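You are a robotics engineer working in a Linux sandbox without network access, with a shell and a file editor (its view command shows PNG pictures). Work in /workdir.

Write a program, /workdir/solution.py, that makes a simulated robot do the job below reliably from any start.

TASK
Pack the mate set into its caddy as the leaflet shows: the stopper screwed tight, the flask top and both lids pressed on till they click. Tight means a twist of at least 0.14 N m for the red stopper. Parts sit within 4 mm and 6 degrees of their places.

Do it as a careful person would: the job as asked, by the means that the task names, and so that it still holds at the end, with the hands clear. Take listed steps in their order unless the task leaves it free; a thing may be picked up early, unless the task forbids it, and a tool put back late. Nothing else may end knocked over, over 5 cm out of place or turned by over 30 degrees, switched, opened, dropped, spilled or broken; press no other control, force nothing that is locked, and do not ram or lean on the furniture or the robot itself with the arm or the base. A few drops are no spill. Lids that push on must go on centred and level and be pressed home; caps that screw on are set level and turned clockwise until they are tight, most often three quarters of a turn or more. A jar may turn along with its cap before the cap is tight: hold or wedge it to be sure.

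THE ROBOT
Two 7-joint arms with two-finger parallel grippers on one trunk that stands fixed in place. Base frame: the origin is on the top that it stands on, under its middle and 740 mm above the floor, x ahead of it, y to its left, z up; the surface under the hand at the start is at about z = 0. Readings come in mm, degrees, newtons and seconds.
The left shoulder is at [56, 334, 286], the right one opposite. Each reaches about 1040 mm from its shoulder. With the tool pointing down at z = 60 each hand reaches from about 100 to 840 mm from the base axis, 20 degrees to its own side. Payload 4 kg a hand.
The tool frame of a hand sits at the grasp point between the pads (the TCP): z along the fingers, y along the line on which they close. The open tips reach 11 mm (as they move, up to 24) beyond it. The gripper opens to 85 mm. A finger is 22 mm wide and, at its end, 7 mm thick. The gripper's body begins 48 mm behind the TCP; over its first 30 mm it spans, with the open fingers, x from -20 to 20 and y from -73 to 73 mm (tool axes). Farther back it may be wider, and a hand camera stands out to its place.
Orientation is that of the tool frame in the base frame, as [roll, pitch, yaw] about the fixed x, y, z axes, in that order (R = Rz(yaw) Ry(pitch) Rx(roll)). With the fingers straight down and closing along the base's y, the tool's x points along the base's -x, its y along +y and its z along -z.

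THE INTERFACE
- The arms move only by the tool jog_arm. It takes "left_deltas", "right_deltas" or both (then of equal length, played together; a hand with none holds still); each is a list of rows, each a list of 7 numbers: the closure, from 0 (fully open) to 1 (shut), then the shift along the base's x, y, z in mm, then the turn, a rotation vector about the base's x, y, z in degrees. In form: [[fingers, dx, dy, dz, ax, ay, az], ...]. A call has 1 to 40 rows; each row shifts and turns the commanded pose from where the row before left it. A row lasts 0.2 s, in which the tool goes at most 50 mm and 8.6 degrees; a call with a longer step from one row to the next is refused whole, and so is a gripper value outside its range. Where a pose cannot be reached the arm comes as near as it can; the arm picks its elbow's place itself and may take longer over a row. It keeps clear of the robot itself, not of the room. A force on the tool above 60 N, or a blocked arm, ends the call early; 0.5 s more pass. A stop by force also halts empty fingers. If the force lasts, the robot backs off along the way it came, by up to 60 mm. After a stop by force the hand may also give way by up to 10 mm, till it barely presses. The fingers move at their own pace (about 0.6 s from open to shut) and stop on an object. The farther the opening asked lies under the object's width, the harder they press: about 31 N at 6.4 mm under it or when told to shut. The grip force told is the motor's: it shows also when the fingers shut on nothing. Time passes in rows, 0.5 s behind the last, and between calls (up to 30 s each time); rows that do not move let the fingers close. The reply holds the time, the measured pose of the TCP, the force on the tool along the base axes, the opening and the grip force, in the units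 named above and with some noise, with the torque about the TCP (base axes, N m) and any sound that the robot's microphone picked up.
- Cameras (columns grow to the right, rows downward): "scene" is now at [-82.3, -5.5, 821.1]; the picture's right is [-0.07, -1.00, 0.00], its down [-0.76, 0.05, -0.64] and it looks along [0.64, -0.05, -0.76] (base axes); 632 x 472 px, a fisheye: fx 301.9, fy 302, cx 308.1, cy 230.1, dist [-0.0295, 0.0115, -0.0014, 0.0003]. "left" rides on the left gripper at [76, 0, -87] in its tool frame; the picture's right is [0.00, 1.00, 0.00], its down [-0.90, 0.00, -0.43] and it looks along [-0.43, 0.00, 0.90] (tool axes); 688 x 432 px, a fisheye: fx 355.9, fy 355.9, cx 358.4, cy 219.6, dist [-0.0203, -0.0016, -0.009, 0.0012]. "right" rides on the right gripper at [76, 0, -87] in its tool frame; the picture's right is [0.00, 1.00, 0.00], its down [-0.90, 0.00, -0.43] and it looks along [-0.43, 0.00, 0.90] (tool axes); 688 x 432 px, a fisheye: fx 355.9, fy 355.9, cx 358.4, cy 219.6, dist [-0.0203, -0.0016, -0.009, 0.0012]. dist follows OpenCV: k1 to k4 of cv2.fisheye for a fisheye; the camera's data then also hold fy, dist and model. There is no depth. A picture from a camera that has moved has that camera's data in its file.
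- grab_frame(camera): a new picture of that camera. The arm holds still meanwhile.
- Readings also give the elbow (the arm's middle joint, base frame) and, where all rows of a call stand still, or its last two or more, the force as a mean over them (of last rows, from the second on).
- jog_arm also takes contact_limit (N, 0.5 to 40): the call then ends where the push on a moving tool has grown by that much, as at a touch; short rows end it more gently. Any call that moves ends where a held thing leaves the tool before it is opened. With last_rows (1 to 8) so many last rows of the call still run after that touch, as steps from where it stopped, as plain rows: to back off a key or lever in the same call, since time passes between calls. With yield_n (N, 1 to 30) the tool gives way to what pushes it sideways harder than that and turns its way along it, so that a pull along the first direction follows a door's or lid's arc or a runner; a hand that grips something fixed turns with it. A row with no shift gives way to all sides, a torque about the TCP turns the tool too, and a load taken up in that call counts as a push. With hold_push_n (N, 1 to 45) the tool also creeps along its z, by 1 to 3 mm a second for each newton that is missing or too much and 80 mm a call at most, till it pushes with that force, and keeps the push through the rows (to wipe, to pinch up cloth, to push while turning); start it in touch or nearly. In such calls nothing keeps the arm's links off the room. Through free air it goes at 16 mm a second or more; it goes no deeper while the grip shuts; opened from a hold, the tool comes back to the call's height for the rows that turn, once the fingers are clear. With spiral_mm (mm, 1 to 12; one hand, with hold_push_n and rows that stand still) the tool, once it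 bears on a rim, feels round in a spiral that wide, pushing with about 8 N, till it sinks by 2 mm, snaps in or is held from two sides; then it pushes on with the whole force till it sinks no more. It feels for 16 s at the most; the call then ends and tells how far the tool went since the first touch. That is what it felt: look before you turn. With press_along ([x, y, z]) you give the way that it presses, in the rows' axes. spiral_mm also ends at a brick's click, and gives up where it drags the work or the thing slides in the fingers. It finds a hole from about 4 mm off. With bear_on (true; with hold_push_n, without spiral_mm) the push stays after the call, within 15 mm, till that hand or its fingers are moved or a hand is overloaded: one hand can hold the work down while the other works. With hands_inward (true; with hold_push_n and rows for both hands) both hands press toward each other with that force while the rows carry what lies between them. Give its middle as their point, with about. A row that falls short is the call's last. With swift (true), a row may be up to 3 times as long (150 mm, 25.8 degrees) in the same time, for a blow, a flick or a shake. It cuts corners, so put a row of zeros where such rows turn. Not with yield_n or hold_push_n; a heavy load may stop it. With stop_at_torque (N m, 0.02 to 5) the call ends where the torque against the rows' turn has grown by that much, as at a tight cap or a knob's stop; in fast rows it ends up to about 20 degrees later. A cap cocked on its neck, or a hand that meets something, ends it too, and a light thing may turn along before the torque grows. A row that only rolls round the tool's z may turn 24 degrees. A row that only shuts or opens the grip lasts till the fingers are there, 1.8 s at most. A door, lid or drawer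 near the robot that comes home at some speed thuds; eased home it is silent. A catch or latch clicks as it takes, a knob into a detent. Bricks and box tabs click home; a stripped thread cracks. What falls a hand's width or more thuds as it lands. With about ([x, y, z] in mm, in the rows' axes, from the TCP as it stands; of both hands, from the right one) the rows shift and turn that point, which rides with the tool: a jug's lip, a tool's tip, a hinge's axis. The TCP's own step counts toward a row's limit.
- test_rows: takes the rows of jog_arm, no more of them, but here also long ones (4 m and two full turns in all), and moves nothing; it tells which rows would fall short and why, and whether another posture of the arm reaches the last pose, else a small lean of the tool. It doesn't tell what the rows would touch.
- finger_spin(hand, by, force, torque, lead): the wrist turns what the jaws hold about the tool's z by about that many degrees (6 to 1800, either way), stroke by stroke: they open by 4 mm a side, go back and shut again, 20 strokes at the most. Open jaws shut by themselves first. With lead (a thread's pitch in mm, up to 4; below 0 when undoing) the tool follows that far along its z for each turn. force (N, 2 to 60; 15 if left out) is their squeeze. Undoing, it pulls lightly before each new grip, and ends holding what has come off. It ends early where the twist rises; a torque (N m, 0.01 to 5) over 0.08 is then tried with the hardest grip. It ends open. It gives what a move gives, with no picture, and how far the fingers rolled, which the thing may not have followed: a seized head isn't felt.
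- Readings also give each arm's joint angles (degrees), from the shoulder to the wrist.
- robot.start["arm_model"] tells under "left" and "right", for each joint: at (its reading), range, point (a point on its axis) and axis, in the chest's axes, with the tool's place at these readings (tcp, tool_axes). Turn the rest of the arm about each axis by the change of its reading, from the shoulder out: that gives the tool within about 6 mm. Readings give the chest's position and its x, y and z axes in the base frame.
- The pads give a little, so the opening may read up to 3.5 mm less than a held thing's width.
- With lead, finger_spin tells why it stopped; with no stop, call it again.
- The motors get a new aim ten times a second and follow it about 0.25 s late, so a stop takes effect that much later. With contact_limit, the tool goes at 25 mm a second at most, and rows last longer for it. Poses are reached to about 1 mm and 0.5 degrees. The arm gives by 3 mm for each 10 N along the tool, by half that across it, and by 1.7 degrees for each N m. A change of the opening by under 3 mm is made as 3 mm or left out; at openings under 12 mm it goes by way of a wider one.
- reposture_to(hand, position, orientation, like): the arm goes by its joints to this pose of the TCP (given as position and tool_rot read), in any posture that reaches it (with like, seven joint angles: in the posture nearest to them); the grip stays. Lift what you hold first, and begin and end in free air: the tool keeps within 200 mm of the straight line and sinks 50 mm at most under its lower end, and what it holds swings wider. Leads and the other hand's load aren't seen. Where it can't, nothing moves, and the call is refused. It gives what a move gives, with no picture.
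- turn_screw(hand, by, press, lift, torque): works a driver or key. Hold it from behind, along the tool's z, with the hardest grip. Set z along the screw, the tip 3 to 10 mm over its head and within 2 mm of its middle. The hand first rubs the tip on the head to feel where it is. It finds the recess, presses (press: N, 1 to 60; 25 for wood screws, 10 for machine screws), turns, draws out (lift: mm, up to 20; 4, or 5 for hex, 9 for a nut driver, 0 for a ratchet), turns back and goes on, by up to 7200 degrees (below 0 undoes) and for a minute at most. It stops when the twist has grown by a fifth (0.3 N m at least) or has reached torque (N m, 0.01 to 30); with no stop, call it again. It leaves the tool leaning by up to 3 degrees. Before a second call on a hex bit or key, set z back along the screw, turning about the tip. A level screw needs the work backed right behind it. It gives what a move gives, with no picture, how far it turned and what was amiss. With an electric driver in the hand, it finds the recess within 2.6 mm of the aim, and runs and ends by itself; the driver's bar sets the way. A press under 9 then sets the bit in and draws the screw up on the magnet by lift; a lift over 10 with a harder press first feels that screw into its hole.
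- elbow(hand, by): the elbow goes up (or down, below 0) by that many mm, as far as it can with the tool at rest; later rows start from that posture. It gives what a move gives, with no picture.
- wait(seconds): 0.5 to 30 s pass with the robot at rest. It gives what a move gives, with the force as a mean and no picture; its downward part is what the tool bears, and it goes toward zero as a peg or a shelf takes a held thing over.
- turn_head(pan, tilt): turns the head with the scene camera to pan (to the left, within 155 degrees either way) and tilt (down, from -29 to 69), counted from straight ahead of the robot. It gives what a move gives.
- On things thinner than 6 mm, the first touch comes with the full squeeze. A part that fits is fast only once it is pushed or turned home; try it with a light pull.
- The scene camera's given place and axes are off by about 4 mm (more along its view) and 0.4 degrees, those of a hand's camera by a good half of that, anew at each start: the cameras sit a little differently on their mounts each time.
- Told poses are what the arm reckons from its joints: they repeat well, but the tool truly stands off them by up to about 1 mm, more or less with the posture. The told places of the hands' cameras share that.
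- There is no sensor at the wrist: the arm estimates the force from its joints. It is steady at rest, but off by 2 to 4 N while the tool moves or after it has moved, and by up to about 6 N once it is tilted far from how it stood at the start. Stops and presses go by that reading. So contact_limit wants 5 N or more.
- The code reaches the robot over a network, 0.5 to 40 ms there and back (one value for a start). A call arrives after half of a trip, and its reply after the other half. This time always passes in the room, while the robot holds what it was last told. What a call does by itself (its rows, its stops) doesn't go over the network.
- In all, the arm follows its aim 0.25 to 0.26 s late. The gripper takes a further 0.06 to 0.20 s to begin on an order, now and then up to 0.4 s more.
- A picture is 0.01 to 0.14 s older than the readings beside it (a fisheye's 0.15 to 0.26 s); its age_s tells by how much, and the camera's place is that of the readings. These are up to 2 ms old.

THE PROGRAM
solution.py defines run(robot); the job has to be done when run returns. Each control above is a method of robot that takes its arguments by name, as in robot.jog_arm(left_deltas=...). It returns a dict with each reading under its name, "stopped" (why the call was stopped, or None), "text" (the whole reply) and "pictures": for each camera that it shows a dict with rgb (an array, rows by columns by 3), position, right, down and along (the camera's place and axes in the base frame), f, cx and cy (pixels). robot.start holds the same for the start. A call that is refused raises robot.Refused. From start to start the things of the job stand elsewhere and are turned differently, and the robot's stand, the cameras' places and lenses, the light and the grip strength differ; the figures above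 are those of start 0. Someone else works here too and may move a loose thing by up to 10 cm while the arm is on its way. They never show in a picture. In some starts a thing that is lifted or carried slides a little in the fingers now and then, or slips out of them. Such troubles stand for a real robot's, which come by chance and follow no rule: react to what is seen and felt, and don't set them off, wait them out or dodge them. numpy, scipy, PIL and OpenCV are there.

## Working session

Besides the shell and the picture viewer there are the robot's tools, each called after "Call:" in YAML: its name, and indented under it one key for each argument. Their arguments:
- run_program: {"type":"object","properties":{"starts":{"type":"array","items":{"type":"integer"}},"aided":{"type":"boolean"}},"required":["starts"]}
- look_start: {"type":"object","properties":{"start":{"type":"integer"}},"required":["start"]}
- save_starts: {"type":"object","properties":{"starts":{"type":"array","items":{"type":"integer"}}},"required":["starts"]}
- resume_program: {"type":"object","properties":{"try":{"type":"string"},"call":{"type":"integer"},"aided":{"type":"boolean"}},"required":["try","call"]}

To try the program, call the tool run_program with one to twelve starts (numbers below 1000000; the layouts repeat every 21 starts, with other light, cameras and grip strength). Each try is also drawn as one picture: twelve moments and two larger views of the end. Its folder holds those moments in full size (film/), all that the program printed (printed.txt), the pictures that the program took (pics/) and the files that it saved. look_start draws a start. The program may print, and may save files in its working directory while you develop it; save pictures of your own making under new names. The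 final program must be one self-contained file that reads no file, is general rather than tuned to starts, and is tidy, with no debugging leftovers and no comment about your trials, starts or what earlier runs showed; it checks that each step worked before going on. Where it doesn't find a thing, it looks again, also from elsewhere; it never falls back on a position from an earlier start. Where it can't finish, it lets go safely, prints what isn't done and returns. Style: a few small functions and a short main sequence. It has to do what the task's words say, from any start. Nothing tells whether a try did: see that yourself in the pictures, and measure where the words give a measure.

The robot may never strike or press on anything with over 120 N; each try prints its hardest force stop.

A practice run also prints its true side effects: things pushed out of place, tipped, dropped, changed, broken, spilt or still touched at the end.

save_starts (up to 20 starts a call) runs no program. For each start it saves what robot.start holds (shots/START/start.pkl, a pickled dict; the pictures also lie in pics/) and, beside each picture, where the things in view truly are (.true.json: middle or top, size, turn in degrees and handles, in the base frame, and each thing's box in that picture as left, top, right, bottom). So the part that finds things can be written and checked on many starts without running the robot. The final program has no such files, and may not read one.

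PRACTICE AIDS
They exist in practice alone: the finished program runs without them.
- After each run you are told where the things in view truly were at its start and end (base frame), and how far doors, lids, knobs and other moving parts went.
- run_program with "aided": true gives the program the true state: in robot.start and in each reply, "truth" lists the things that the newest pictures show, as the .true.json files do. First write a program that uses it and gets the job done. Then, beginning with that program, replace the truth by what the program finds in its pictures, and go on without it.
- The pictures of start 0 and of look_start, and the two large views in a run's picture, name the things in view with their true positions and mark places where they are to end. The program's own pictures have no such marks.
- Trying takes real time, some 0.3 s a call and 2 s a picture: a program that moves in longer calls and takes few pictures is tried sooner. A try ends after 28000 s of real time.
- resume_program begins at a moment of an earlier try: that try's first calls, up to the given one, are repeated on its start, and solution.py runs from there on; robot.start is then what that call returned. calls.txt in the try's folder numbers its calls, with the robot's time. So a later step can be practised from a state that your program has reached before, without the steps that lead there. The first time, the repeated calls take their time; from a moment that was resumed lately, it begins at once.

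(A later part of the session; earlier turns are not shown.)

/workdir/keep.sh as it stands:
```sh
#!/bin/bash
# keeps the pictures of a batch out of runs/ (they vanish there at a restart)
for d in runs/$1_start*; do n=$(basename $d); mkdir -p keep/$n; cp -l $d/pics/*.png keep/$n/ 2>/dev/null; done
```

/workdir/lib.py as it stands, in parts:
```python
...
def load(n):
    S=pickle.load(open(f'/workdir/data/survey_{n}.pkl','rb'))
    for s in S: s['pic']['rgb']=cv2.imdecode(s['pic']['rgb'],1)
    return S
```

Call:
run_program:
  starts: [10,19,31,40,21,22,23,24,25,30,34,36]
  aided: true

```text
start 10: the program ran to its end; ended at 1153 s after 570 calls; force stops 0; side effects: none; picture: runs/026_start10/film.png
truly, at the start (base frame, mm): mate caddy middle [606.0, 193.0, 23.0], turned -91.0 degrees; blue flask middle [922.0, -41.0, 29.0], turned -179.0 degrees; green yerba tin middle [417.0, 259.0, 50.0], turned -171.0 degrees; white sugar tin middle [145.0, 93.0, 51.0], turned 34.0 degrees; small gourd middle [749.0, 98.0, 47.0], turned -176.0 degrees; metal straw middle [265.0, 116.0, 92.0], turned -179.0 degrees; straw brush middle [207.0, 118.0, 83.0], turned -179.0 degrees; red stopper middle [869.0, 152.0, 23.0], turned 99.0 degrees; flask top middle [775.0, 319.0, 31.0], turned -92.0 degrees; green tin lid middle [139.0, 252.0, 22.0], turned 107.0 degrees; white tin lid middle [405.0, 82.0, 14.0], turned 44.0 degrees; mate set leaflet middle [458.0, -104.0, 133.0], turned 169.0 degrees; tin board middle [234.0, 201.0, 19.0], turned -179.0 degrees
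truly, at the end (base frame, mm): mate caddy middle [606.0, 193.0, 23.0], turned -91.0 degrees; blue flask middle [616.0, 301.0, 95.0], turned -180.0 degrees; green yerba tin middle [619.0, 229.0, 62.0], turned -117.0 degrees; white sugar tin middle [622.0, 163.0, 55.0], turned -17.0 degrees; small gourd middle [611.0, 91.0, 51.0], turned 147.0 degrees; metal straw middle [568.0, 196.0, 96.0], turned -142.0 degrees; straw brush middle [568.0, 136.0, 87.0], turned 107.0 degrees; flask top middle [616.0, 301.0, 179.0], turned -104.0 degrees; green tin lid middle [619.0, 229.0, 116.0], turned 21.0 degrees; white tin lid middle [622.0, 163.0, 101.0], turned 78.0 degrees
Setback: the fingers didn't close on the stopper
Setback: the green tin slipped out of the fingers
Setback: the white lid slipped out of the fingers
The mate set is packed.
clock 1153 real 2007 cpu 190 calls 570 pics 105 MB 214

start 19: the program ran to its end; ended at 1358 s after 692 calls; force stops 0; side effects: none; picture: runs/026_start19/film.png
truly, at the start (base frame, mm): mate caddy middle [533.0, 193.0, 23.0], turned 72.0 degrees; blue flask middle [868.0, -53.0, 29.0], turned 1.0 degrees; green yerba tin middle [379.0, 279.0, 50.0], turned -71.0 degrees; white sugar tin middle [158.0, 144.0, 51.0], turned -111.0 degrees; small gourd middle [718.0, 75.0, 43.0], turned 74.0 degrees; metal straw middle [266.0, 80.0, 92.0], turned -176.0 degrees; straw brush middle [209.0, 79.0, 83.0], turned -176.0 degrees; red stopper middle [917.0, 340.0, 18.0], turned 170.0 degrees; flask top middle [766.0, 286.0, 35.0], turned -134.0 degrees; green tin lid middle [166.0, 287.0, 20.0], turned -46.0 degrees; white tin lid middle [254.0, 232.0, 22.0], turned 26.0 degrees; mate set leaflet middle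 [477.0, -106.0, 133.0], turned 176.0 degrees; tin board middle [231.0, 163.0, 19.0], turned -176.0 degrees
truly, at the end (base frame, mm): mate caddy middle [533.0, 193.0, 23.0], turned 72.0 degrees; blue flask middle [492.0, 93.0, 95.0], turned -54.0 degrees; green yerba tin middle [511.0, 162.0, 62.0], turned 77.0 degrees; white sugar tin middle [528.0, 227.0, 55.0], turned 92.0 degrees; small gourd middle [560.0, 292.0, 51.0], turned 90.0 degrees; metal straw middle [564.0, 178.0, 96.0], turned -144.0 degrees; straw brush middle [209.0, 79.0, 83.0], turned -176.0 degrees; flask top middle [492.0, 93.0, 179.0], turned -166.0 degrees; green tin lid middle [511.0, 162.0, 116.0], turned 52.0 degrees; white tin lid middle [528.0, 227.0, 101.0], turned -4.0 degrees
Setback: the straw doesn't seem to sit right
Setback: the straw isn't where it was
Setback: the straw isn't where it was
Setback: the straw isn't where it was
Setback: the straw isn't where it was
Not done: straw, brush
clock 1358 real 2190 cpu 189 calls 692 pics 137 MB 276

start 31: the program ran to its end; ended at 1055 s after 534 calls; force stops 0; side effects: none; picture: runs/026_start31/film.png
truly, at the start (base frame, mm): mate caddy middle [606.0, 193.0, 23.0], turned -91.0 degrees; blue flask middle [922.0, -41.0, 29.0], turned -179.0 degrees; green yerba tin middle [417.0, 259.0, 50.0], turned -171.0 degrees; white sugar tin middle [145.0, 93.0, 51.0], turned 34.0 degrees; small gourd middle [749.0, 98.0, 47.0], turned -176.0 degrees; metal straw middle [265.0, 116.0, 92.0], turned -179.0 degrees; straw brush middle [207.0, 118.0, 83.0], turned -179.0 degrees; red stopper middle [869.0, 152.0, 23.0], turned 99.0 degrees; flask top middle [775.0, 318.0, 31.0], turned -92.0 degrees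; green tin lid middle [139.0, 252.0, 22.0], turned 107.0 degrees; white tin lid middle [405.0, 82.0, 14.0], turned 44.0 degrees; mate set leaflet middle [458.0, -105.0, 133.0], turned 169.0 degrees; tin board middle [234.0, 201.0, 19.0], turned -179.0 degrees
truly, at the end (base frame, mm): mate caddy middle [606.0, 193.0, 23.0], turned -91.0 degrees; blue flask middle [616.0, 301.0, 95.0], turned -179.0 degrees; green yerba tin middle [619.0, 229.0, 62.0], turned 4.0 degrees; white sugar tin middle [622.0, 162.0, 55.0], turned -13.0 degrees; small gourd middle [611.0, 91.0, 51.0], turned -155.0 degrees; metal straw middle [568.0, 196.0, 96.0], turned -144.0 degrees; straw brush middle [564.0, 131.0, 87.0], turned 124.0 degrees; flask top middle [616.0, 301.0, 179.0], turned -92.0 degrees; green tin lid middle [619.0, 229.0, 116.0], turned 16.0 degrees; white tin lid middle [622.0, 162.0, 101.0], turned 55.0 degrees
Setback: the stopper slipped out of the fingers
Setback: the straw isn't where it was
Setback: the brush doesn't seem to sit right
The mate set is packed.
clock 1055 real 1909 cpu 174 calls 534 pics 101 MB 212

start 40: the program ran to its end; ended at 1100 s after 548 calls; force stops 0; side effects: none; picture: runs/026_start40/film.png
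truly, at the start (base frame, mm): mate caddy middle [532.0, 193.0, 23.0], turned 72.0 degrees; blue flask middle [868.0, -53.0, 29.0], turned 1.0 degrees; green yerba tin middle [379.0, 279.0, 50.0], turned -71.0 degrees; white sugar tin middle [158.0, 145.0, 51.0], turned -111.0 degrees; small gourd middle [718.0, 76.0, 43.0], turned 74.0 degrees; metal straw middle [266.0, 81.0, 92.0], turned -176.0 degrees; straw brush middle [209.0, 79.0, 83.0], turned -176.0 degrees; red stopper middle [916.0, 341.0, 18.0], turned 170.0 degrees; flask top middle [766.0, 286.0, 35.0], turned -134.0 degrees; green tin lid middle [165.0, 287.0, 20.0], turned -46.0 degrees; white tin lid middle [254.0, 232.0, 22.0], turned 26.0 degrees; mate set leaflet middle [477.0, -106.0, 133.0], turned 176.0 degrees; tin board middle [231.0, 163.0, 19.0], turned -176.0 degrees
truly, at the end (base frame, mm): mate caddy middle [533.0, 193.0, 23.0], turned 72.0 degrees; blue flask middle [492.0, 93.0, 95.0], turned -27.0 degrees; green yerba tin middle [511.0, 163.0, 62.0], turned -59.0 degrees; white sugar tin middle [527.0, 226.0, 55.0], turned -66.0 degrees; small gourd middle [558.0, 292.0, 51.0], turned 89.0 degrees; metal straw middle [567.0, 179.0, 96.0], turned -147.0 degrees; straw brush middle [586.0, 238.0, 87.0], turned 174.0 degrees; flask top middle [492.0, 93.0, 179.0], turned -164.0 degrees; green tin lid middle [511.0, 163.0, 116.0], turned 52.0 degrees; white tin lid middle [527.0, 226.0, 101.0], turned -75.0 degrees
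Setback: the brush slipped out of the fingers
The mate set is packed.
clock 1100 real 1888 cpu 181 calls 548 pics 98 MB 217

start 21: the program ran to its end; ended at 1102 s after 552 calls; force stops 0; side effects: none; picture: runs/026_start21/film.png
truly, at the start (base frame, mm): mate caddy middle [537.0, 64.0, 23.0], turned -70.0 degrees; blue flask middle [185.0, -81.0, 91.0], turned -81.0 degrees; green yerba tin middle [733.0, 330.0, 58.0], turned 45.0 degrees; white sugar tin middle [824.0, 487.0, 22.0], turned -47.0 degrees; small gourd middle [350.0, -20.0, 47.0], turned -38.0 degrees; metal straw middle [654.0, 378.0, 92.0], turned 45.0 degrees; straw brush middle [696.0, 417.0, 83.0], turned 45.0 degrees; red stopper middle [394.0, -231.0, 18.0], turned 47.0 degrees; flask top middle [414.0, -82.0, 35.0], turned -56.0 degrees; green tin lid middle [863.0, 337.0, 22.0], turned 170.0 degrees; white tin lid middle [663.0, 174.0, 14.0], turned 131.0 degrees; flask board middle [316.0, -90.0, 4.0], turned 42.0 degrees; mate set leaflet middle [342.0, 342.0, 133.0], turned 54.0 degrees
truly, at the end (base frame, mm): mate caddy middle [537.0, 64.0, 23.0], turned -70.0 degrees; blue flask middle [507.0, 169.0, 95.0], turned -23.0 degrees; green yerba tin middle [537.0, 101.0, 62.0], turned -151.0 degrees; white sugar tin middle [563.0, 41.0, 55.0], turned 131.0 degrees; small gourd middle [578.0, -29.0, 51.0], turned -10.0 degrees; metal straw middle [501.0, 52.0, 96.0], turned 11.0 degrees; straw brush middle [519.0, -4.0, 87.0], turned 10.0 degrees; flask top middle [507.0, 169.0, 179.0], turned -31.0 degrees; green tin lid middle [537.0, 101.0, 116.0], turned -94.0 degrees; white tin lid middle [563.0, 41.0, 101.0], turned 121.0 degrees; mate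 set leaflet middle [342.0, 342.0, 133.0], turned 54.0 degrees
Setback: the white tin doesn't seem to sit right
The mate set is packed.
clock 1102 real 1928 cpu 191 calls 552 pics 100 MB 220

start 22: the program ran to its end; ended at 772 s after 384 calls; force stops 0; side effects: none; picture: runs/026_start22/film.png
truly, at the start (base frame, mm): mate caddy middle [538.0, -187.0, 23.0], turned -49.0 degrees; blue flask middle [298.0, -574.0, 29.0], turned -82.0 degrees; green yerba tin middle [506.0, 31.0, 58.0], turned 174.0 degrees; white sugar tin middle [503.0, 148.0, 51.0], turned -95.0 degrees; small gourd middle [482.0, -429.0, 47.0], turned 38.0 degrees; metal straw middle [445.0, 91.0, 92.0], turned 87.0 degrees; straw brush middle [451.0, 148.0, 83.0], turned 86.0 degrees; red stopper middle [667.0, -559.0, 18.0], turned -69.0 degrees; flask top middle [559.0, -539.0, 35.0], turned -147.0 degrees; green tin lid middle [654.0, 202.0, 19.0], turned -10.0 degrees; white tin lid middle [599.0, 29.0, 22.0], turned -30.0 degrees; flask board middle [527.0, -508.0, 4.0], turned 94.0 degrees; tin board middle [531.0, 116.0, 19.0], turned 87.0 degrees; mate set leaflet middle [263.0, -223.0, 133.0], turned 88.0 degrees; sky-blue t-shirt middle [384.0, -773.0, 32.0], its own corners (two of the hem, then the upper outer ends) [[380.0, -694.0, 1.0], [388.0, -766.0, 1.0], [286.0, -822.0, 1.0], [461.0, -718.0, 1.0]], the middle of its top edge [362.0, -857.0, 5.0], 20% lying open
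truly, at the end (base frame, mm): mate caddy middle [538.0, -188.0, 23.0], turned -49.0 degrees; blue flask middle [473.0, -102.0, 95.0], turned -158.0 degrees; green yerba tin middle [506.0, 31.0, 58.0], turned 174.0 degrees; white sugar tin middle [503.0, 148.0, 51.0], turned -95.0 degrees; small gourd middle [482.0, -429.0, 47.0], turned 38.0 degrees; metal straw middle [445.0, 91.0, 92.0], turned 87.0 degrees; straw brush middle [451.0, 148.0, 83.0], turned 86.0 degrees; red stopper middle [473.0, -102.0, 179.0], turned 88.0 degrees; flask top middle [559.0, -539.0, 35.0], turned -147.0 degrees; green tin lid middle [654.0, 202.0, 19.0], turned -10.0 degrees; white tin lid middle [599.0, 29.0, 22.0], turned -30.0 degrees; sky-blue t-shirt middle [384.0, -773.0, 32.0], its own corners (two of the hem, then the upper outer ends) [[380.0, -694.0, 1.0], [388.0, -766.0, 1.0], [286.0, -822.0, 1.0], [461.0, -718.0, 1.0]], the middle of its top edge [362.0, -857.0, 5.0], 20% lying open
Setback: the flask top isn't where it was
Setback: the flask top isn't where it was
Setback: the flask top isn't where it was
Setback: the flask top isn't where it was
Setback: the flask top isn't where it was
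Not done: flask top, white tin, green tin, green lid, white lid, gourd, straw, brush
clock 772 real 1120 cpu 99 calls 384 pics 89 MB 250

start 23: the program ran to its end; ended at 1021 s after 512 calls; force stops 0; side effects: none; picture: runs/026_start23/film.png
truly, at the start (base frame, mm): mate caddy middle [520.0, 239.0, 23.0], turned -40.0 degrees; blue flask middle [812.0, 180.0, 91.0], turned -145.0 degrees; green yerba tin middle [287.0, 183.0, 58.0], turned 175.0 degrees; white sugar tin middle [76.0, 186.0, 22.0], turned -93.0 degrees; small gourd middle [652.0, 74.0, 31.0], turned 117.0 degrees; metal straw middle [259.0, 105.0, 92.0], turned 175.0 degrees; straw brush middle [202.0, 113.0, 83.0], turned 175.0 degrees; red stopper middle [741.0, 252.0, 23.0], turned 97.0 degrees; flask top middle [952.0, 285.0, 31.0], turned 159.0 degrees; green tin lid middle [241.0, 271.0, 22.0], turned 139.0 degrees; white tin lid middle [323.0, 267.0, 22.0], turned -102.0 degrees; mate set leaflet middle [413.0, -86.0, 133.0], turned 171.0 degrees; tin board middle [237.0, 192.0, 19.0], turned 175.0 degrees
truly, at the end (base frame, mm): mate caddy middle [520.0, 239.0, 23.0], turned -40.0 degrees; blue flask middle [443.0, 313.0, 95.0], turned -86.0 degrees; green yerba tin middle [500.0, 271.0, 62.0], turned 99.0 degrees; white sugar tin middle [553.0, 231.0, 55.0], turned 105.0 degrees; small gourd middle [602.0, 178.0, 51.0], turned 133.0 degrees; metal straw middle [493.0, 211.0, 96.0], turned -145.0 degrees; straw brush middle [541.0, 169.0, 87.0], turned 177.0 degrees; flask top middle [443.0, 313.0, 179.0], turned 93.0 degrees; green tin lid middle [500.0, 271.0, 116.0], turned 61.0 degrees; white tin lid middle [553.0, 231.0, 101.0], turned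 -91.0 degrees
The mate set is packed.
clock 1021 real 1777 cpu 165 calls 512 pics 94 MB 215

start 24: the program ran to its end; ended at 1034 s after 528 calls; force stops 0; side effects: none; picture: runs/026_start24/film.png
truly, at the start (base frame, mm): mate caddy middle [594.0, -208.0, 23.0], turned -103.0 degrees; blue flask middle [617.0, -435.0, 91.0], turned 120.0 degrees; green yerba tin middle [425.0, -68.0, 50.0], turned -6.0 degrees; white sugar tin middle [516.0, 283.0, 22.0], turned -6.0 degrees; small gourd middle [393.0, -416.0, 44.0], turned -101.0 degrees; metal straw middle [445.0, 80.0, 92.0], turned 90.0 degrees; straw brush middle [448.0, 137.0, 83.0], turned 90.0 degrees; red stopper middle [568.0, -538.0, 23.0], turned 94.0 degrees; flask top middle [663.0, -576.0, 31.0], turned 134.0 degrees; green tin lid middle [632.0, 222.0, 19.0], turned 100.0 degrees; white tin lid middle [509.0, 41.0, 22.0], turned 179.0 degrees; flask board middle [530.0, -490.0, 4.0], turned 90.0 degrees; mate set leaflet middle [248.0, -215.0, 133.0], turned 89.0 degrees; tin board middle [530.0, 110.0, 19.0], turned 90.0 degrees; sky-blue t-shirt middle [384.0, -773.0, 32.0], its own corners (two of the hem, then the upper outer ends) [[380.0, -694.0, 1.0], [388.0, -766.0, 1.0], [286.0, -822.0, 1.0], [461.0, -718.0, 1.0]], the middle of its top edge [362.0, -857.0, 5.0], 20% lying open
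truly, at the end (base frame, mm): mate caddy middle [594.0, -208.0, 23.0], turned -103.0 degrees; blue flask middle [627.0, -104.0, 95.0], turned 149.0 degrees; green yerba tin middle [615.0, -175.0, 62.0], turned 104.0 degrees; white sugar tin middle [603.0, -241.0, 55.0], turned -166.0 degrees; small gourd middle [576.0, -308.0, 51.0], turned 122.0 degrees; metal straw middle [557.0, -196.0, 96.0], turned 62.0 degrees; straw brush middle [548.0, -253.0, 87.0], turned 80.0 degrees; flask top middle [627.0, -104.0, 179.0], turned 173.0 degrees; green tin lid middle [615.0, -175.0, 116.0], turned 47.0 degrees; white tin lid middle [603.0, -241.0, 101.0], turned 144.0 degrees; sky-blue t-shirt middle [384.0, -773.0, 32.0], its own corners (two of the hem, then the upper outer ends) [[380.0, -694.0, 1.0], [388.0, -766.0, 1.0], [286.0, -822.0, 1.0], [461.0, -718.0, 1.0]], the middle of its top edge [362.0, -857.0, 5.0], 20% lying open
Setback: the brush doesn't seem to sit right
The mate set is packed.
clock 1034 real 1819 cpu 143 calls 528 pics 97 MB 222

start 25: the program ran to its end; ended at 996 s after 529 calls; force stops 0; side effects: none; picture: runs/026_start25/film.png
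truly, at the start (base frame, mm): mate caddy middle [436.0, -15.0, 23.0], turned 30.0 degrees; blue flask middle [357.0, -374.0, 91.0], turned -131.0 degrees; green yerba tin middle [401.0, 239.0, 58.0], turned 8.0 degrees; white sugar tin middle [402.0, 356.0, 51.0], turned -145.0 degrees; small gourd middle [339.0, -223.0, 47.0], turned 79.0 degrees; metal straw middle [341.0, 306.0, 92.0], turned 80.0 degrees; straw brush middle [353.0, 362.0, 83.0], turned 80.0 degrees; red stopper middle [543.0, -280.0, 23.0], turned 18.0 degrees; flask top middle [473.0, -378.0, 35.0], turned 90.0 degrees; green tin lid middle [562.0, 402.0, 19.0], turned 46.0 degrees; white tin lid middle [498.0, 198.0, 20.0], turned -54.0 degrees; tin board middle [430.0, 321.0, 19.0], turned 80.0 degrees; flask board middle [427.0, -287.0, 4.0], turned 84.0 degrees; mate set leaflet middle [164.0, 48.0, 133.0], turned 91.0 degrees
truly, at the end (base frame, mm): mate caddy middle [436.0, -16.0, 23.0], turned 31.0 degrees; blue flask middle [340.0, -65.0, 95.0], turned -83.0 degrees; green yerba tin middle [399.0, -25.0, 62.0], turned 157.0 degrees; white sugar tin middle [454.0, 13.0, 55.0], turned 170.0 degrees; small gourd middle [520.0, 40.0, 51.0], turned 111.0 degrees; metal straw middle [454.0, -49.0, 96.0], turned 106.0 degrees; straw brush middle [505.0, -22.0, 87.0], turned 46.0 degrees; flask top middle [340.0, -65.0, 179.0], turned 141.0 degrees; green tin lid middle [399.0, -25.0, 116.0], turned -22.0 degrees; white tin lid middle [454.0, 13.0, 101.0], turned -61.0 degrees; sky-blue t-shirt middle [284.0, -573.0, 32.0], its own corners (two of the hem, then the upper outer ends) [[280.0, -494.0, 1.0], [288.0, -566.0, 1.0], [186.0, -622.0, 1.0], [361.0, -518.0, 1.0]], the middle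 of its top edge [262.0, -657.0, 5.0], 20% lying open
Setback: the straw isn't where it was
The mate set is packed.
clock 996 real 1698 cpu 122 calls 529 pics 100 MB 245

start 30: the program ran to its end; ended at 1003 s after 527 calls; force stops 0; side effects: none; picture: runs/026_start30/film.png
truly, at the start (base frame, mm): mate caddy middle [543.0, 200.0, 23.0], turned -152.0 degrees; blue flask middle [932.0, 230.0, 91.0], turned 142.0 degrees; green yerba tin middle [334.0, 140.0, 58.0], turned -115.0 degrees; white sugar tin middle [188.0, 279.0, 51.0], turned 94.0 degrees; small gourd middle [772.0, 203.0, 47.0], turned 89.0 degrees; metal straw middle [270.0, 95.0, 92.0], turned -180.0 degrees; straw brush middle [213.0, 98.0, 83.0], turned 180.0 degrees; red stopper middle [846.0, 265.0, 23.0], turned -60.0 degrees; flask top middle [752.0, 300.0, 31.0], turned -173.0 degrees; green tin lid middle [136.0, 102.0, 21.0], turned 74.0 degrees; white tin lid middle [309.0, 220.0, 22.0], turned 14.0 degrees; mate set leaflet middle [484.0, -104.0, 133.0], turned -168.0 degrees; tin board middle [240.0, 180.0, 19.0], turned -180.0 degrees
truly, at the end (base frame, mm): mate caddy middle [542.0, 199.0, 23.0], turned -152.0 degrees; blue flask middle [642.0, 243.0, 95.0], turned 93.0 degrees; green yerba tin middle [580.0, 206.0, 62.0], turned 69.0 degrees; white sugar tin middle [523.0, 170.0, 55.0], turned -17.0 degrees; small gourd middle [454.0, 147.0, 51.0], turned 7.0 degrees; metal straw middle [525.0, 234.0, 96.0], turned -137.0 degrees; straw brush middle [474.0, 210.0, 87.0], turned -147.0 degrees; flask top middle [642.0, 243.0, 179.0], turned 166.0 degrees; green tin lid middle [580.0, 206.0, 116.0], turned 17.0 degrees; white tin lid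 middle [523.0, 170.0, 101.0], turned 10.0 degrees
Setback: the fingers didn't close on the green lid
Setback: the brush doesn't seem to sit right
The mate set is packed.
clock 1003 real 1680 cpu 144 calls 527 pics 100 MB 219

start 34: the program ran to its end; ended at 1291 s after 660 calls; force stops 0; side effects: none; picture: runs/026_start34/film.png
truly, at the start (base frame, mm): mate caddy middle [563.0, 74.0, 23.0], turned -46.0 degrees; blue flask middle [253.0, -96.0, 91.0], turned -178.0 degrees; green yerba tin middle [597.0, 341.0, 58.0], turned 136.0 degrees; white sugar tin middle [757.0, 322.0, 51.0], turned -109.0 degrees; small gourd middle [293.0, 62.0, 47.0], turned 21.0 degrees; metal straw middle [654.0, 378.0, 92.0], turned 45.0 degrees; straw brush middle [696.0, 417.0, 83.0], turned 45.0 degrees; red stopper middle [351.0, -59.0, 23.0], turned -63.0 degrees; flask top middle [411.0, -148.0, 35.0], turned -122.0 degrees; green tin lid middle [856.0, 355.0, 22.0], turned 6.0 degrees; white tin lid middle [747.0, 204.0, 22.0], turned 14.0 degrees; flask board middle [311.0, -85.0, 4.0], turned 45.0 degrees; mate set leaflet middle [413.0, 416.0, 133.0], turned 51.0 degrees
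truly, at the end (base frame, mm): mate caddy middle [563.0, 74.0, 23.0], turned -46.0 degrees; blue flask middle [494.0, 158.0, 95.0], turned 172.0 degrees; green yerba tin middle [548.0, 108.0, 62.0], turned -9.0 degrees; white sugar tin middle [596.0, 63.0, 55.0], turned -106.0 degrees; small gourd middle [638.0, 5.0, 51.0], turned 45.0 degrees; metal straw middle [504.0, 20.0, 39.0], turned 158.0 degrees; straw brush middle [696.0, 417.0, 83.0], turned 45.0 degrees; flask top middle [494.0, 158.0, 179.0], turned -85.0 degrees; green tin lid middle [548.0, 108.0, 116.0], turned 50.0 degrees; white tin lid middle [596.0, 63.0, 101.0], turned -10.0 degrees; mate set leaflet middle [413.0, 416.0, 133.0], turned 51.0 degrees
Setback: the straw doesn't seem to sit right
Setback: the straw doesn't seem to sit right
Setback: the straw isn't where it was
Setback: the straw isn't where it was
Setback: the straw isn't where it was
Not done: straw, brush
clock 1291 real 2112 cpu 175 calls 660 pics 129 MB 262

start 36: the program ran to its end; ended at 559 s after 246 calls; force stops 0; side effects: none; picture: runs/026_start36/film.png
truly, at the start (base frame, mm): mate caddy middle [444.0, -36.0, 23.0], turned -157.0 degrees; blue flask middle [212.0, -320.0, 29.0], turned 86.0 degrees; green yerba tin middle [434.0, 296.0, 58.0], turned 128.0 degrees; white sugar tin middle [602.0, 274.0, 22.0], turned -91.0 degrees; small gourd middle [396.0, -346.0, 47.0], turned -111.0 degrees; metal straw middle [331.0, 297.0, 92.0], turned 92.0 degrees; straw brush middle [332.0, 354.0, 83.0], turned 92.0 degrees; red stopper middle [281.0, -214.0, 17.0], turned 105.0 degrees; flask top middle [557.0, -386.0, 31.0], turned 130.0 degrees; green tin lid middle [557.0, 415.0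, 18.0], turned 103.0 degrees; white tin lid middle [515.0, 274.0, 22.0], turned -4.0 degrees; flask board middle [426.0, -297.0, 4.0], turned 88.0 degrees; tin board middle [415.0, 330.0, 19.0], turned 92.0 degrees; mate set leaflet middle [163.0, -12.0, 133.0], turned 90.0 degrees
truly, at the end (base frame, mm): mate caddy middle [444.0, -36.0, 23.0], turned -157.0 degrees; blue flask middle [546.0, -2.0, 95.0], turned 116.0 degrees; green yerba tin middle [434.0, 296.0, 58.0], turned 128.0 degrees; white sugar tin middle [602.0, 274.0, 22.0], turned -91.0 degrees; small gourd middle [396.0, -346.0, 47.0], turned -111.0 degrees; metal straw middle [331.0, 297.0, 92.0], turned 92.0 degrees; straw brush middle [332.0, 354.0, 83.0], turned 92.0 degrees; red stopper middle [217.0, -392.0, 18.0], turned 97.0 degrees; flask top middle [557.0, -386.0, 31.0], turned 130.0 degrees; green tin lid middle [557.0, 415.0, 18.0], turned 103.0 degrees; white tin lid middle [515.0, 274.0, 22.0], turned -4.0 degrees; sky-blue t-shirt middle [284.0, -573.0, 32.0], its own corners (two of the hem, then the upper outer ends) [[280.0, -494.0, 1.0], [288.0, -566.0, 1.0], [186.0, -622.0, 1.0], [361.0, -518.0, 1.0]], the middle of its top edge [262.0, -657.0, 5.0], 20% lying open
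Setback: the flask slipped out of the fingers
Setback: the stopper slipped out of the fingers
Setback: no grasp brings the stopper to its place
Setback: no grasp brings the stopper to its place
Setback: no grasp brings the stopper to its place
Setback: no grasp brings the stopper to its place
Not done: stopper, flask top, white tin, green tin, green lid, white lid, gourd, straw, brush
clock 558 real 871 cpu 151 calls 246 pics 48 MB 208
```

```bash
cd /workdir; ./keep.sh 026; cp -r src old/src_026; cat lg.sh; grep -n SETBACK runs/026_start{19,31,34,24,30,21,25}/log.txt | cut -c1-140; python - <<'E'
import pickle,glob,numpy as np
P={"metal straw":(-2,-38),"straw brush":(58,-38),'blue flask':(-108,8),'green yerba tin':(-36,12),'white sugar tin':(30,16),'small gourd':(102,6)}
for d in sorted(glob.glob('runs/02[056]_start*')):
    try: st,calls=pickle.load(open(d+'/calls.pkl','rb'))
    except: continue
    T={}
    for n,k,r in calls:
        if isinstance(r,dict) and r.get('pictures'): T.update({t['name']:t for t in r.get('truth') or []})
    c=T.get('mate caddy')
    if not c: continue
    if d.endswith('026_start31'): print(c,T['straw brush'])
    a=np.radians(c['turn'] if 'turn' in c else c['yaw']); R=np.array([[np.cos(a),-np.sin(a)],[np.sin(a),np.cos(a)]])
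    o=[]
    for k,p in P.items():
        t=T[k]; e=R.T@(np.array(t['centre'][:2])-c['centre'][:2])-p
        o.append(f"{k.split()[-1]} {np.hypot(*e):.1f} t{t['tilt']}" if np.hypot(*e)<20 else '-')
    print(d[5:],' | '.join(o))
E
```

```text
#!/bin/bash
# lg.sh RUN [from [to]] : compact log
awk -v a=${2:-0} -v b=${3:-99999} '$1>=a && $1<=b' runs/$1/log.txt | grep -v -E "^ *[0-9]+ +[0-9.]+ (wait|grab_f)" | sed -E 's/ +/ /g; s/\[ /[/g' | uniq -c | sed -E 's/^ +1 +//' | cut -c1-${W:-220}
runs/026_start19/log.txt:655: 493 1010.0 SETBACK the straw doesn't seem to sit right
runs/026_start19/log.txt:671: 503 1024.9 SETBACK the straw isn't where it was
runs/026_start19/log.txt:728: 555 1120.6 SETBACK the straw isn't where it was
runs/026_start19/log.txt:784: 606 1210.3 SETBACK the straw isn't where it was
runs/026_start19/log.txt:844: 658 1299.6 SETBACK the straw isn't where it was
runs/026_start31/log.txt:190: 147  343.9 SETBACK the stopper slipped out of the fingers
runs/026_start31/log.txt:621: 461  941.8 SETBACK the straw isn't where it was
runs/026_start31/log.txt:712: 525 1036.7 SETBACK the brush doesn't seem to sit right
runs/026_start34/log.txt:597: 435  854.9 SETBACK the straw doesn't seem to sit right
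runs/026_start34/log.txt:684: 494  972.0 SETBACK the straw doesn't seem to sit right
runs/026_start34/log.txt:715: 517 1017.7 SETBACK the straw isn't where it was
runs/026_start34/log.txt:772: 569 1120.0 SETBACK the straw isn't where it was
runs/026_start34/log.txt:823: 615 1205.3 SETBACK the straw isn't where it was
runs/026_start24/log.txt:704: 519 1016.8 SETBACK the brush doesn't seem to sit right
runs/026_start30/log.txt:391: 287  609.1 SETBACK the fingers didn't close on the green lid
runs/026_start30/log.txt:698: 515  980.1 SETBACK the brush doesn't seem to sit right
runs/026_start21/log.txt:396: 298  688.6 SETBACK the white tin doesn't seem to sit right
runs/026_start25/log.txt:561: 415  793.5 SETBACK the straw isn't where it was
020_start0 - | - | flask 1.3 t0 | - | - | -
020_start1 straw 1.1 t0 | brush 0.5 t1 | flask 1.2 t0 | tin 0.6 t0 | tin 0.3 t0 | gourd 1.4 t0
020_start13 straw 0.7 t0 | brush 2.3 t2 | flask 1.3 t0 | tin 0.4 t0 | tin 0.8 t0 | gourd 0.9 t0
020_start15 - | - | flask 0.6 t0 | - | - | -
020_start2 - | - | flask 0.8 t0 | - | - | -
020_start3 - | - | flask 1.7 t0 | tin 0.7 t0 | tin 1.2 t0 | -
020_start4 - | - | flask 1.1 t0 | tin 1.4 t0 | tin 0.1 t0 | -
020_start9 - | - | - | - | - | -
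025_start10 - | - | - | - | - | -
025_start11 straw 1.5 t0 | brush 2.8 t2 | flask 1.3 t0 | tin 0.4 t0 | tin 0.7 t0 | gourd 1.3 t0
025_start12 straw 0.8 t0 | brush 0.2 t1 | flask 0.7 t0 | tin 1.1 t0 | tin 0.9 t0 | gourd 1.0 t0
025_start14 straw 1.0 t0 | brush 3.0 t3 | flask 2.0 t0 | tin 1.4 t0 | tin 0.0 t0 | gourd 0.0 t0
025_start16 straw 0.6 t0 | brush 1.9 t1 | flask 0.3 t0 | tin 0.4 t0 | tin 0.9 t0 | gourd 1.6 t0
025_start17 straw 1.1 t0 | brush 0.6 t0 | flask 1.6 t0 | tin 0.6 t0 | tin 0.9 t0 | gourd 0.5 t0
025_start18 straw 1.5 t0 | brush 2.4 t2 | flask 0.7 t0 | tin 0.8 t0 | tin 0.4 t0 | gourd 1.1 t0
025_start19 - | - | flask 0.2 t0 | - | - | -
025_start5 straw 1.4 t0 | brush 3.1 t3 | flask 1.3 t0 | tin 0.9 t0 | tin 0.5 t0 | gourd 1.9 t0
025_start6 straw 1.1 t0 | brush 3.8 t3 | flask 0.9 t0 | tin 1.4 t0 | tin 0.4 t0 | gourd 0.3 t0
025_start7 straw 0.4 t0 | brush 3.2 t2 | flask 0.5 t0 | tin 0.5 t0 | tin 0.8 t0 | gourd 1.1 t0
025_start8 straw 0.7 t0 | brush 1.2 t1 | flask 1.4 t0 | tin 1.5 t0 | tin 1.8 t0 | gourd 0.5 t0
026_start10 straw 0.3 t0 | brush 1.1 t0 | flask 0.2 t0 | tin 0.4 t0 | tin 0.6 t0 | gourd 0.8 t0
026_start19 straw 4.7 t4 | - | flask 0.2 t0 | tin 0.7 t0 | tin 1.1 t0 | gourd 1.2 t0
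026_start21 straw 1.0 t0 | brush 2.2 t2 | flask 1.0 t0 | tin 1.4 t0 | tin 0.8 t0 | gourd 0.9 t0
026_start22 - | - | flask 0.8 t0 | - | - | -
026_start23 straw 1.1 t0 | brush 3.7 t4 | flask 1.7 t0 | tin 0.4 t0 | tin 1.0 t0 | gourd 0.0 t0
026_start24 straw 1.6 t0 | brush 5.0 t5 | flask 1.1 t0 | tin 1.4 t0 | tin 0.2 t0 | gourd 1.2 t0
026_start25 straw 0.6 t0 | brush 3.3 t2 | flask 0.7 t0 | tin 0.7 t0 | tin 0.6 t0 | gourd 1.7 t0
026_start30 straw 1.1 t0 | brush 4.8 t5 | flask 1.0 t0 | tin 0.9 t0 | tin 0.8 t0 | gourd 1.4 t0
{'name': 'mate caddy', 'centre': [606.0, 193.0, 23.0], 'size': [296.0, 110.0, 46.0], 'yaw': -91.0, 'tilt': 0, 'foot_top_z': [0.0, 46.0]} {'name': 'straw brush', 'centre': [564.0, 131.0, 87.0], 'size': [12.0, 12.0, 150.0], 'yaw': 124.0, 'tilt': 5, 'foot_top_z': [12.0, 162.0]}
026_start31 straw 0.3 t0 | brush 5.5 t5 | flask 0.2 t0 | tin 0.4 t0 | tin 0.9 t0 | gourd 0.8 t0
026_start34 - | - | flask 0.8 t0 | tin 1.4 t0 | tin 0.8 t0 | gourd 0.3 t0
026_start36 - | - | flask 1.0 t0 | - | - | -
026_start40 straw 1.6 t0 | brush 1.9 t0 | flask 0.2 t0 | tin 0.8 t0 | tin 0.5 t0 | gourd 0.8 t0
```

```bash
cd /workdir; W=200 ./lg.sh 026_start31 500 534 | grep -v " search"; W=200 ./lg.sh 026_start24 505 528 | grep -v " search"
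```

```text
501 1000.5 identify brush [207.5 117.6 83.4] T3 err[0.5 -0.4 0.4] t3 share 0.86 like 0.61 (1.9s)
501 1000.5 plan_move brush left (12, 180) h134 cost 0.8 (0.3s)
502 1004.5 jog_ar move>pick>reach_for>fingers l p[204.2 72. 219.1] F[-0.7 -1. -0.8] w29.7
503 1005.9 repost reach_for>go>travel>hop l p[220.6 105.3 215.4] F[-1. -0.2 -1.6] w29.7 q[55 11 2 114 -1 67 12]
505 1006.9 fit brush v3 share 0.85 [207.6 117.6 83.2] T3 err[0.6 -0.4 0.2] t3 (0.2s)
506 1008.3 jog_ar move>pick>reach_for>slide l p[216.6 109.3 191.5] F[-0.6 -0.4 -1.3] w29.7
507 1011.0 jog_ar move>pick>reach_for>slide l p[210.9 117.3 140.9] F[0. -0.6 -1.1] w29.7
508 1012.5 jog_ar move>pick>reach_for>fingers l p[211.1 117.1 142. ] F[-0.2 -0.9 -0.8] w11.5
509 1014.2 jog_ar pack>move>pick>slide l p[210.9 116.7 191.9] F[-1.6 0.5 -1.3] w11.5
511 1015.2 measure_grip brush share 0.90 grip [25.5 0.3 131.7] was [24.6 0. 131.6] tilted 0.1 [207.6 116.6 132.6] T3 err[-0.4 -1.4 -0.4] t3 (1.0s)
512 1019.0 repost carry>go>travel>hop l p[390.2 81.5 230.2] F[-0.6 -0.4 -1.6] w11.5 q[38 22 -4 94 7 69 50]
513 1021.7 repost carry>go>travel>hop l p[566.9 132.6 270.4] F[-0.6 -0.5 -1. ] w11.5 q[27 33 -2 69 13 78 90]
514 1023.2 jog_ar put>insert>line_up>slide l p[566.1 132.1 214.7] F[0.9 0. -2.3] w11.5
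516 1024.2 measure_grip brush share 0.85 grip [26.3 0. 131.4] was [25.5 0.3 131.7] tilted 0.3 [567.3 133.7 155.6] T0 err[-0.7 -1.3 -0.4] t0 (1.0s)
516 1024.2 fit caddy v1 share 0.93 [607. 191.5 22.8] T0 err[1. -1.5 -0.2] t0 (0.1s)
517 1026.6 jog_ar put>insert>line_up>slide l p[567.1 132.4 188.1] F[-0.3 -0.7 -1. ] w11.5
519 1027.6 measure_grip brush share 0.83 grip [27.6 0.1 130.9] was [25.5 0.3 131.7] tilted 0.8 [567.8 133.3 129.5] T1 err[-1.2 -1.7 0.5] t0 (0.7s)
519 1027.6 fit caddy v2 share 0.88 [606.8 191.5 22.9] T0 err[0.8 -1.5 -0.1] t0 (0.2s)
520 1029.5 jog_ar put>insert>line_up>slide l p[567.6 132.2 183. ] F[0.3 -0.5 -0.9] w11.5
521 1032.5 jog_ar put>insert>lower>feel l p[567.4 132.3 146.1] F[0.2 -0.7 -0.7] w11.5 STOP stopped in row 12 (left hand): the force on the tool changed by as much as was asked; the commanded pose now 
522 1033.8 jog_ar put>insert>let_go>fingers l p[567.4 132.3 146.1] F[0.5 -0.4 -1.3] w23.2
523 1035.7 jog_ar put>insert>let_go>slide l p[559. 118.2 219.3] F[0.6 0.8 -1.4] w23.2
525 1036.7 fit caddy v1 share 0.90 [606.7 191.1 23. ] T0 err[0.7 -1.9 0. ] t0 (0.1s)
525 1036.7 fit brush v1 share 0.39 [567.2 132.9 85.9] T1 err[3.2 1.9 -1.1] t5 (0.1s)
525 1036.7 sits brush False like 0.39 off [-0.5 -0.4 0.2] (0.3s)
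525 1036.7 SETBACK the brush doesn't seem to sit right
525 1036.7 plan_move brush left (0, 0) h134 cost 0.5 (0.2s)
526 1039.1 jog_ar move>inspect>look_round>fingers l p[559. 118.4 219. ] F[0.5 0.7 -1.3] w85.1
527 1040.7 repost look_at>go>travel>hop l p[562.3 139.6 231.8] F[-1.1 -1. -0.2] w85.1 q[19 32 -1 77 0 68 85]
530 1045.2 repost look_at>go>travel>hop l p[560.7 162.2 223.2] F[-1.3 -0.2 -1.2] w85.1 q[12 32 0 79 -12 67 30]
531 1048.7 repost look_at>go>travel>hop l p[567.8 183.8 224. ] F[-0.4 -2.6 0.2] w85.1 q[4 32 0 82 -22 66 -26]
533 1049.7 fit caddy v2 share 0.90 [606.9 191.6 23. ] T0 err[0.9 -1.4 -0. ] t0 (0.2s)
533 1049.7 fit brush v2 share 0.30 [566.6 134.5 86.9] T2 err[2.6 3.5 -0.1] t5 (0.1s)
533 1049.7 sits brush False like 0.39 off [0.1 -0.5 0.3] (0.6s)
533 1049.7 identify brush [564.1 130.4 87. ] T5 err[0.1 -0.6 0. ] t5 share 0.76 like 0.30 (1.3s)
534 1055.2 repost retire>park>travel>hop l p[226. 615. 372.8] F[0. -1. -0.6] w85.1 q[-59 -5 1 100 0 75 -26]
505 994.0 measure_grip brush share 0.89 grip [0.3 0.2 134. ] was [-0.8 0. 133.7] tilted 0.5 [447.1 137.5 133.5] T3 err[0.1 0.5 0.5] t3 (0.9s)
506 999.1 repost carry>go>travel>hop r p[543. -256.6 440.6] F[-0.7 -1.1 1.1] w11.6 q[9 27 1 47 -1 107 8]
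507 1001.4 repost carry>go>travel>hop r p[542.8 -256. 270.6] F[0.1 -0.4 1.6] w11.6 q[9 26 0 79 0 75 8]
508 1002.9 jog_ar put>insert>line_up>slide r p[543.7 -255.9 214.4] F[1.7 -0.7 0.3] w11.6
510 1003.9 measure_grip brush share 0.91 grip [-0. 0. 134.2] was [0.3 0.2 134. ] tilted 0.1 [542.9 -255.8 155.2] T0 err[-0.1 0.2 0.2] t0 (0.9s)
510 1003.9 fit caddy v1 share 1.00 [593.5 -208.2 22.9] T0 err[-0.5 -0.2 -0.1] t0 (0.1s)
511 1006.2 jog_ar put>insert>line_up>slide r p[543.5 -256. 188.2] F[-0.2 -1.1 1. ] w11.6
513 1007.2 measure_grip brush share 0.89 grip [-0.2 -0.1 134.2] was [0.3 0.2 134. ] tilted 0.2 [542.8 -255.8 129.4] T0 err[-0.2 0.2 0.4] t0 (1.0s)
513 1007.2 fit caddy v2 share 1.00 [593.4 -208.2 23. ] T0 err[-0.6 -0.2 0. ] t0 (0.2s)
514 1009.4 jog_ar put>insert>line_up>slide r p[543.9 -255.8 182.9] F[0.6 -1.6 1.2] w11.6
515 1012.5 jog_ar put>insert>lower>feel r p[543.8 -255.9 146.3] F[1. -1.9 0.6] w11.6 STOP stopped in row 12 (right hand): the force on the tool changed by as much as was asked; the commanded pose now 
516 1013.9 jog_ar put>insert>let_go>fingers r p[543.9 -255.9 146.2] F[0.8 -1.7 0.2] w23.6
517 1015.8 jog_ar put>insert>let_go>slide r p[543.7 -255.9 221.2] F[-0.1 -1.4 1.2] w23.6
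519 1016.8 fit caddy v1 share 0.99 [593.3 -208.1 22.9] T0 err[-0.7 -0.1 -0.1] t0 (0.1s)
519 1016.8 fit brush v1 share 0.33 [543.4 -255.9 86.3] T3 err[-4.6 -2.9 -0.7] t5 (0.1s)
519 1016.8 sits brush False like 0.30 off [0. 0.3 0.3] (0.4s)
519 1016.8 SETBACK the brush doesn't seem to sit right
519 1016.8 plan_move brush right (0, 0) h134 cost 0.5 (0.7s)
520 1019.7 jog_ar move>inspect>look_round>fingers r p[543.7 -255.9 220.9] F[-0.1 -1.4 1.3] w85.2
521 1020.7 repost look_at>go>travel>hop r p[548.4 -261. 232. ] F[-0.4 0.6 1.4] w85.2 q[6 30 0 81 -2 71 9]
524 1024.6 repost look_at>go>travel>hop r p[542.5 -282.7 224.6] F[-0.3 -1.1 1.3] w85.2 q[0 30 2 84 -12 70 -31]
525 1027.4 repost look_at>go>travel>hop r p[543. -305.5 223.7] F[0.4 -2. 1.8] w85.2 q[-9 30 1 86 -22 69 -72]
527 1028.4 fit caddy v2 share 0.98 [593.3 -208. 23.2] T0 err[-0.7 -0. 0.2] t0 (0.3s)
527 1028.4 fit brush v2 share 0.28 [543.1 -256.2 87.5] T2 err[-4.9 -3.2 0.5] t5 (0.1s)
527 1028.4 sits brush False like 0.23 off [0.1 0.3 0. ] (0.7s)
527 1028.4 identify brush [547.3 -253.1 87.5] T5 err[-0.7 -0.1 0.5] t5 share 0.81 like 0.31 (1.8s)
528 1033.9 repost retire>park>travel>hop r p[226. -615.7 372.7] F[0.8 -0.2 1.1] w85.2 q[-59 -5 1 100 0 75 -72]
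```

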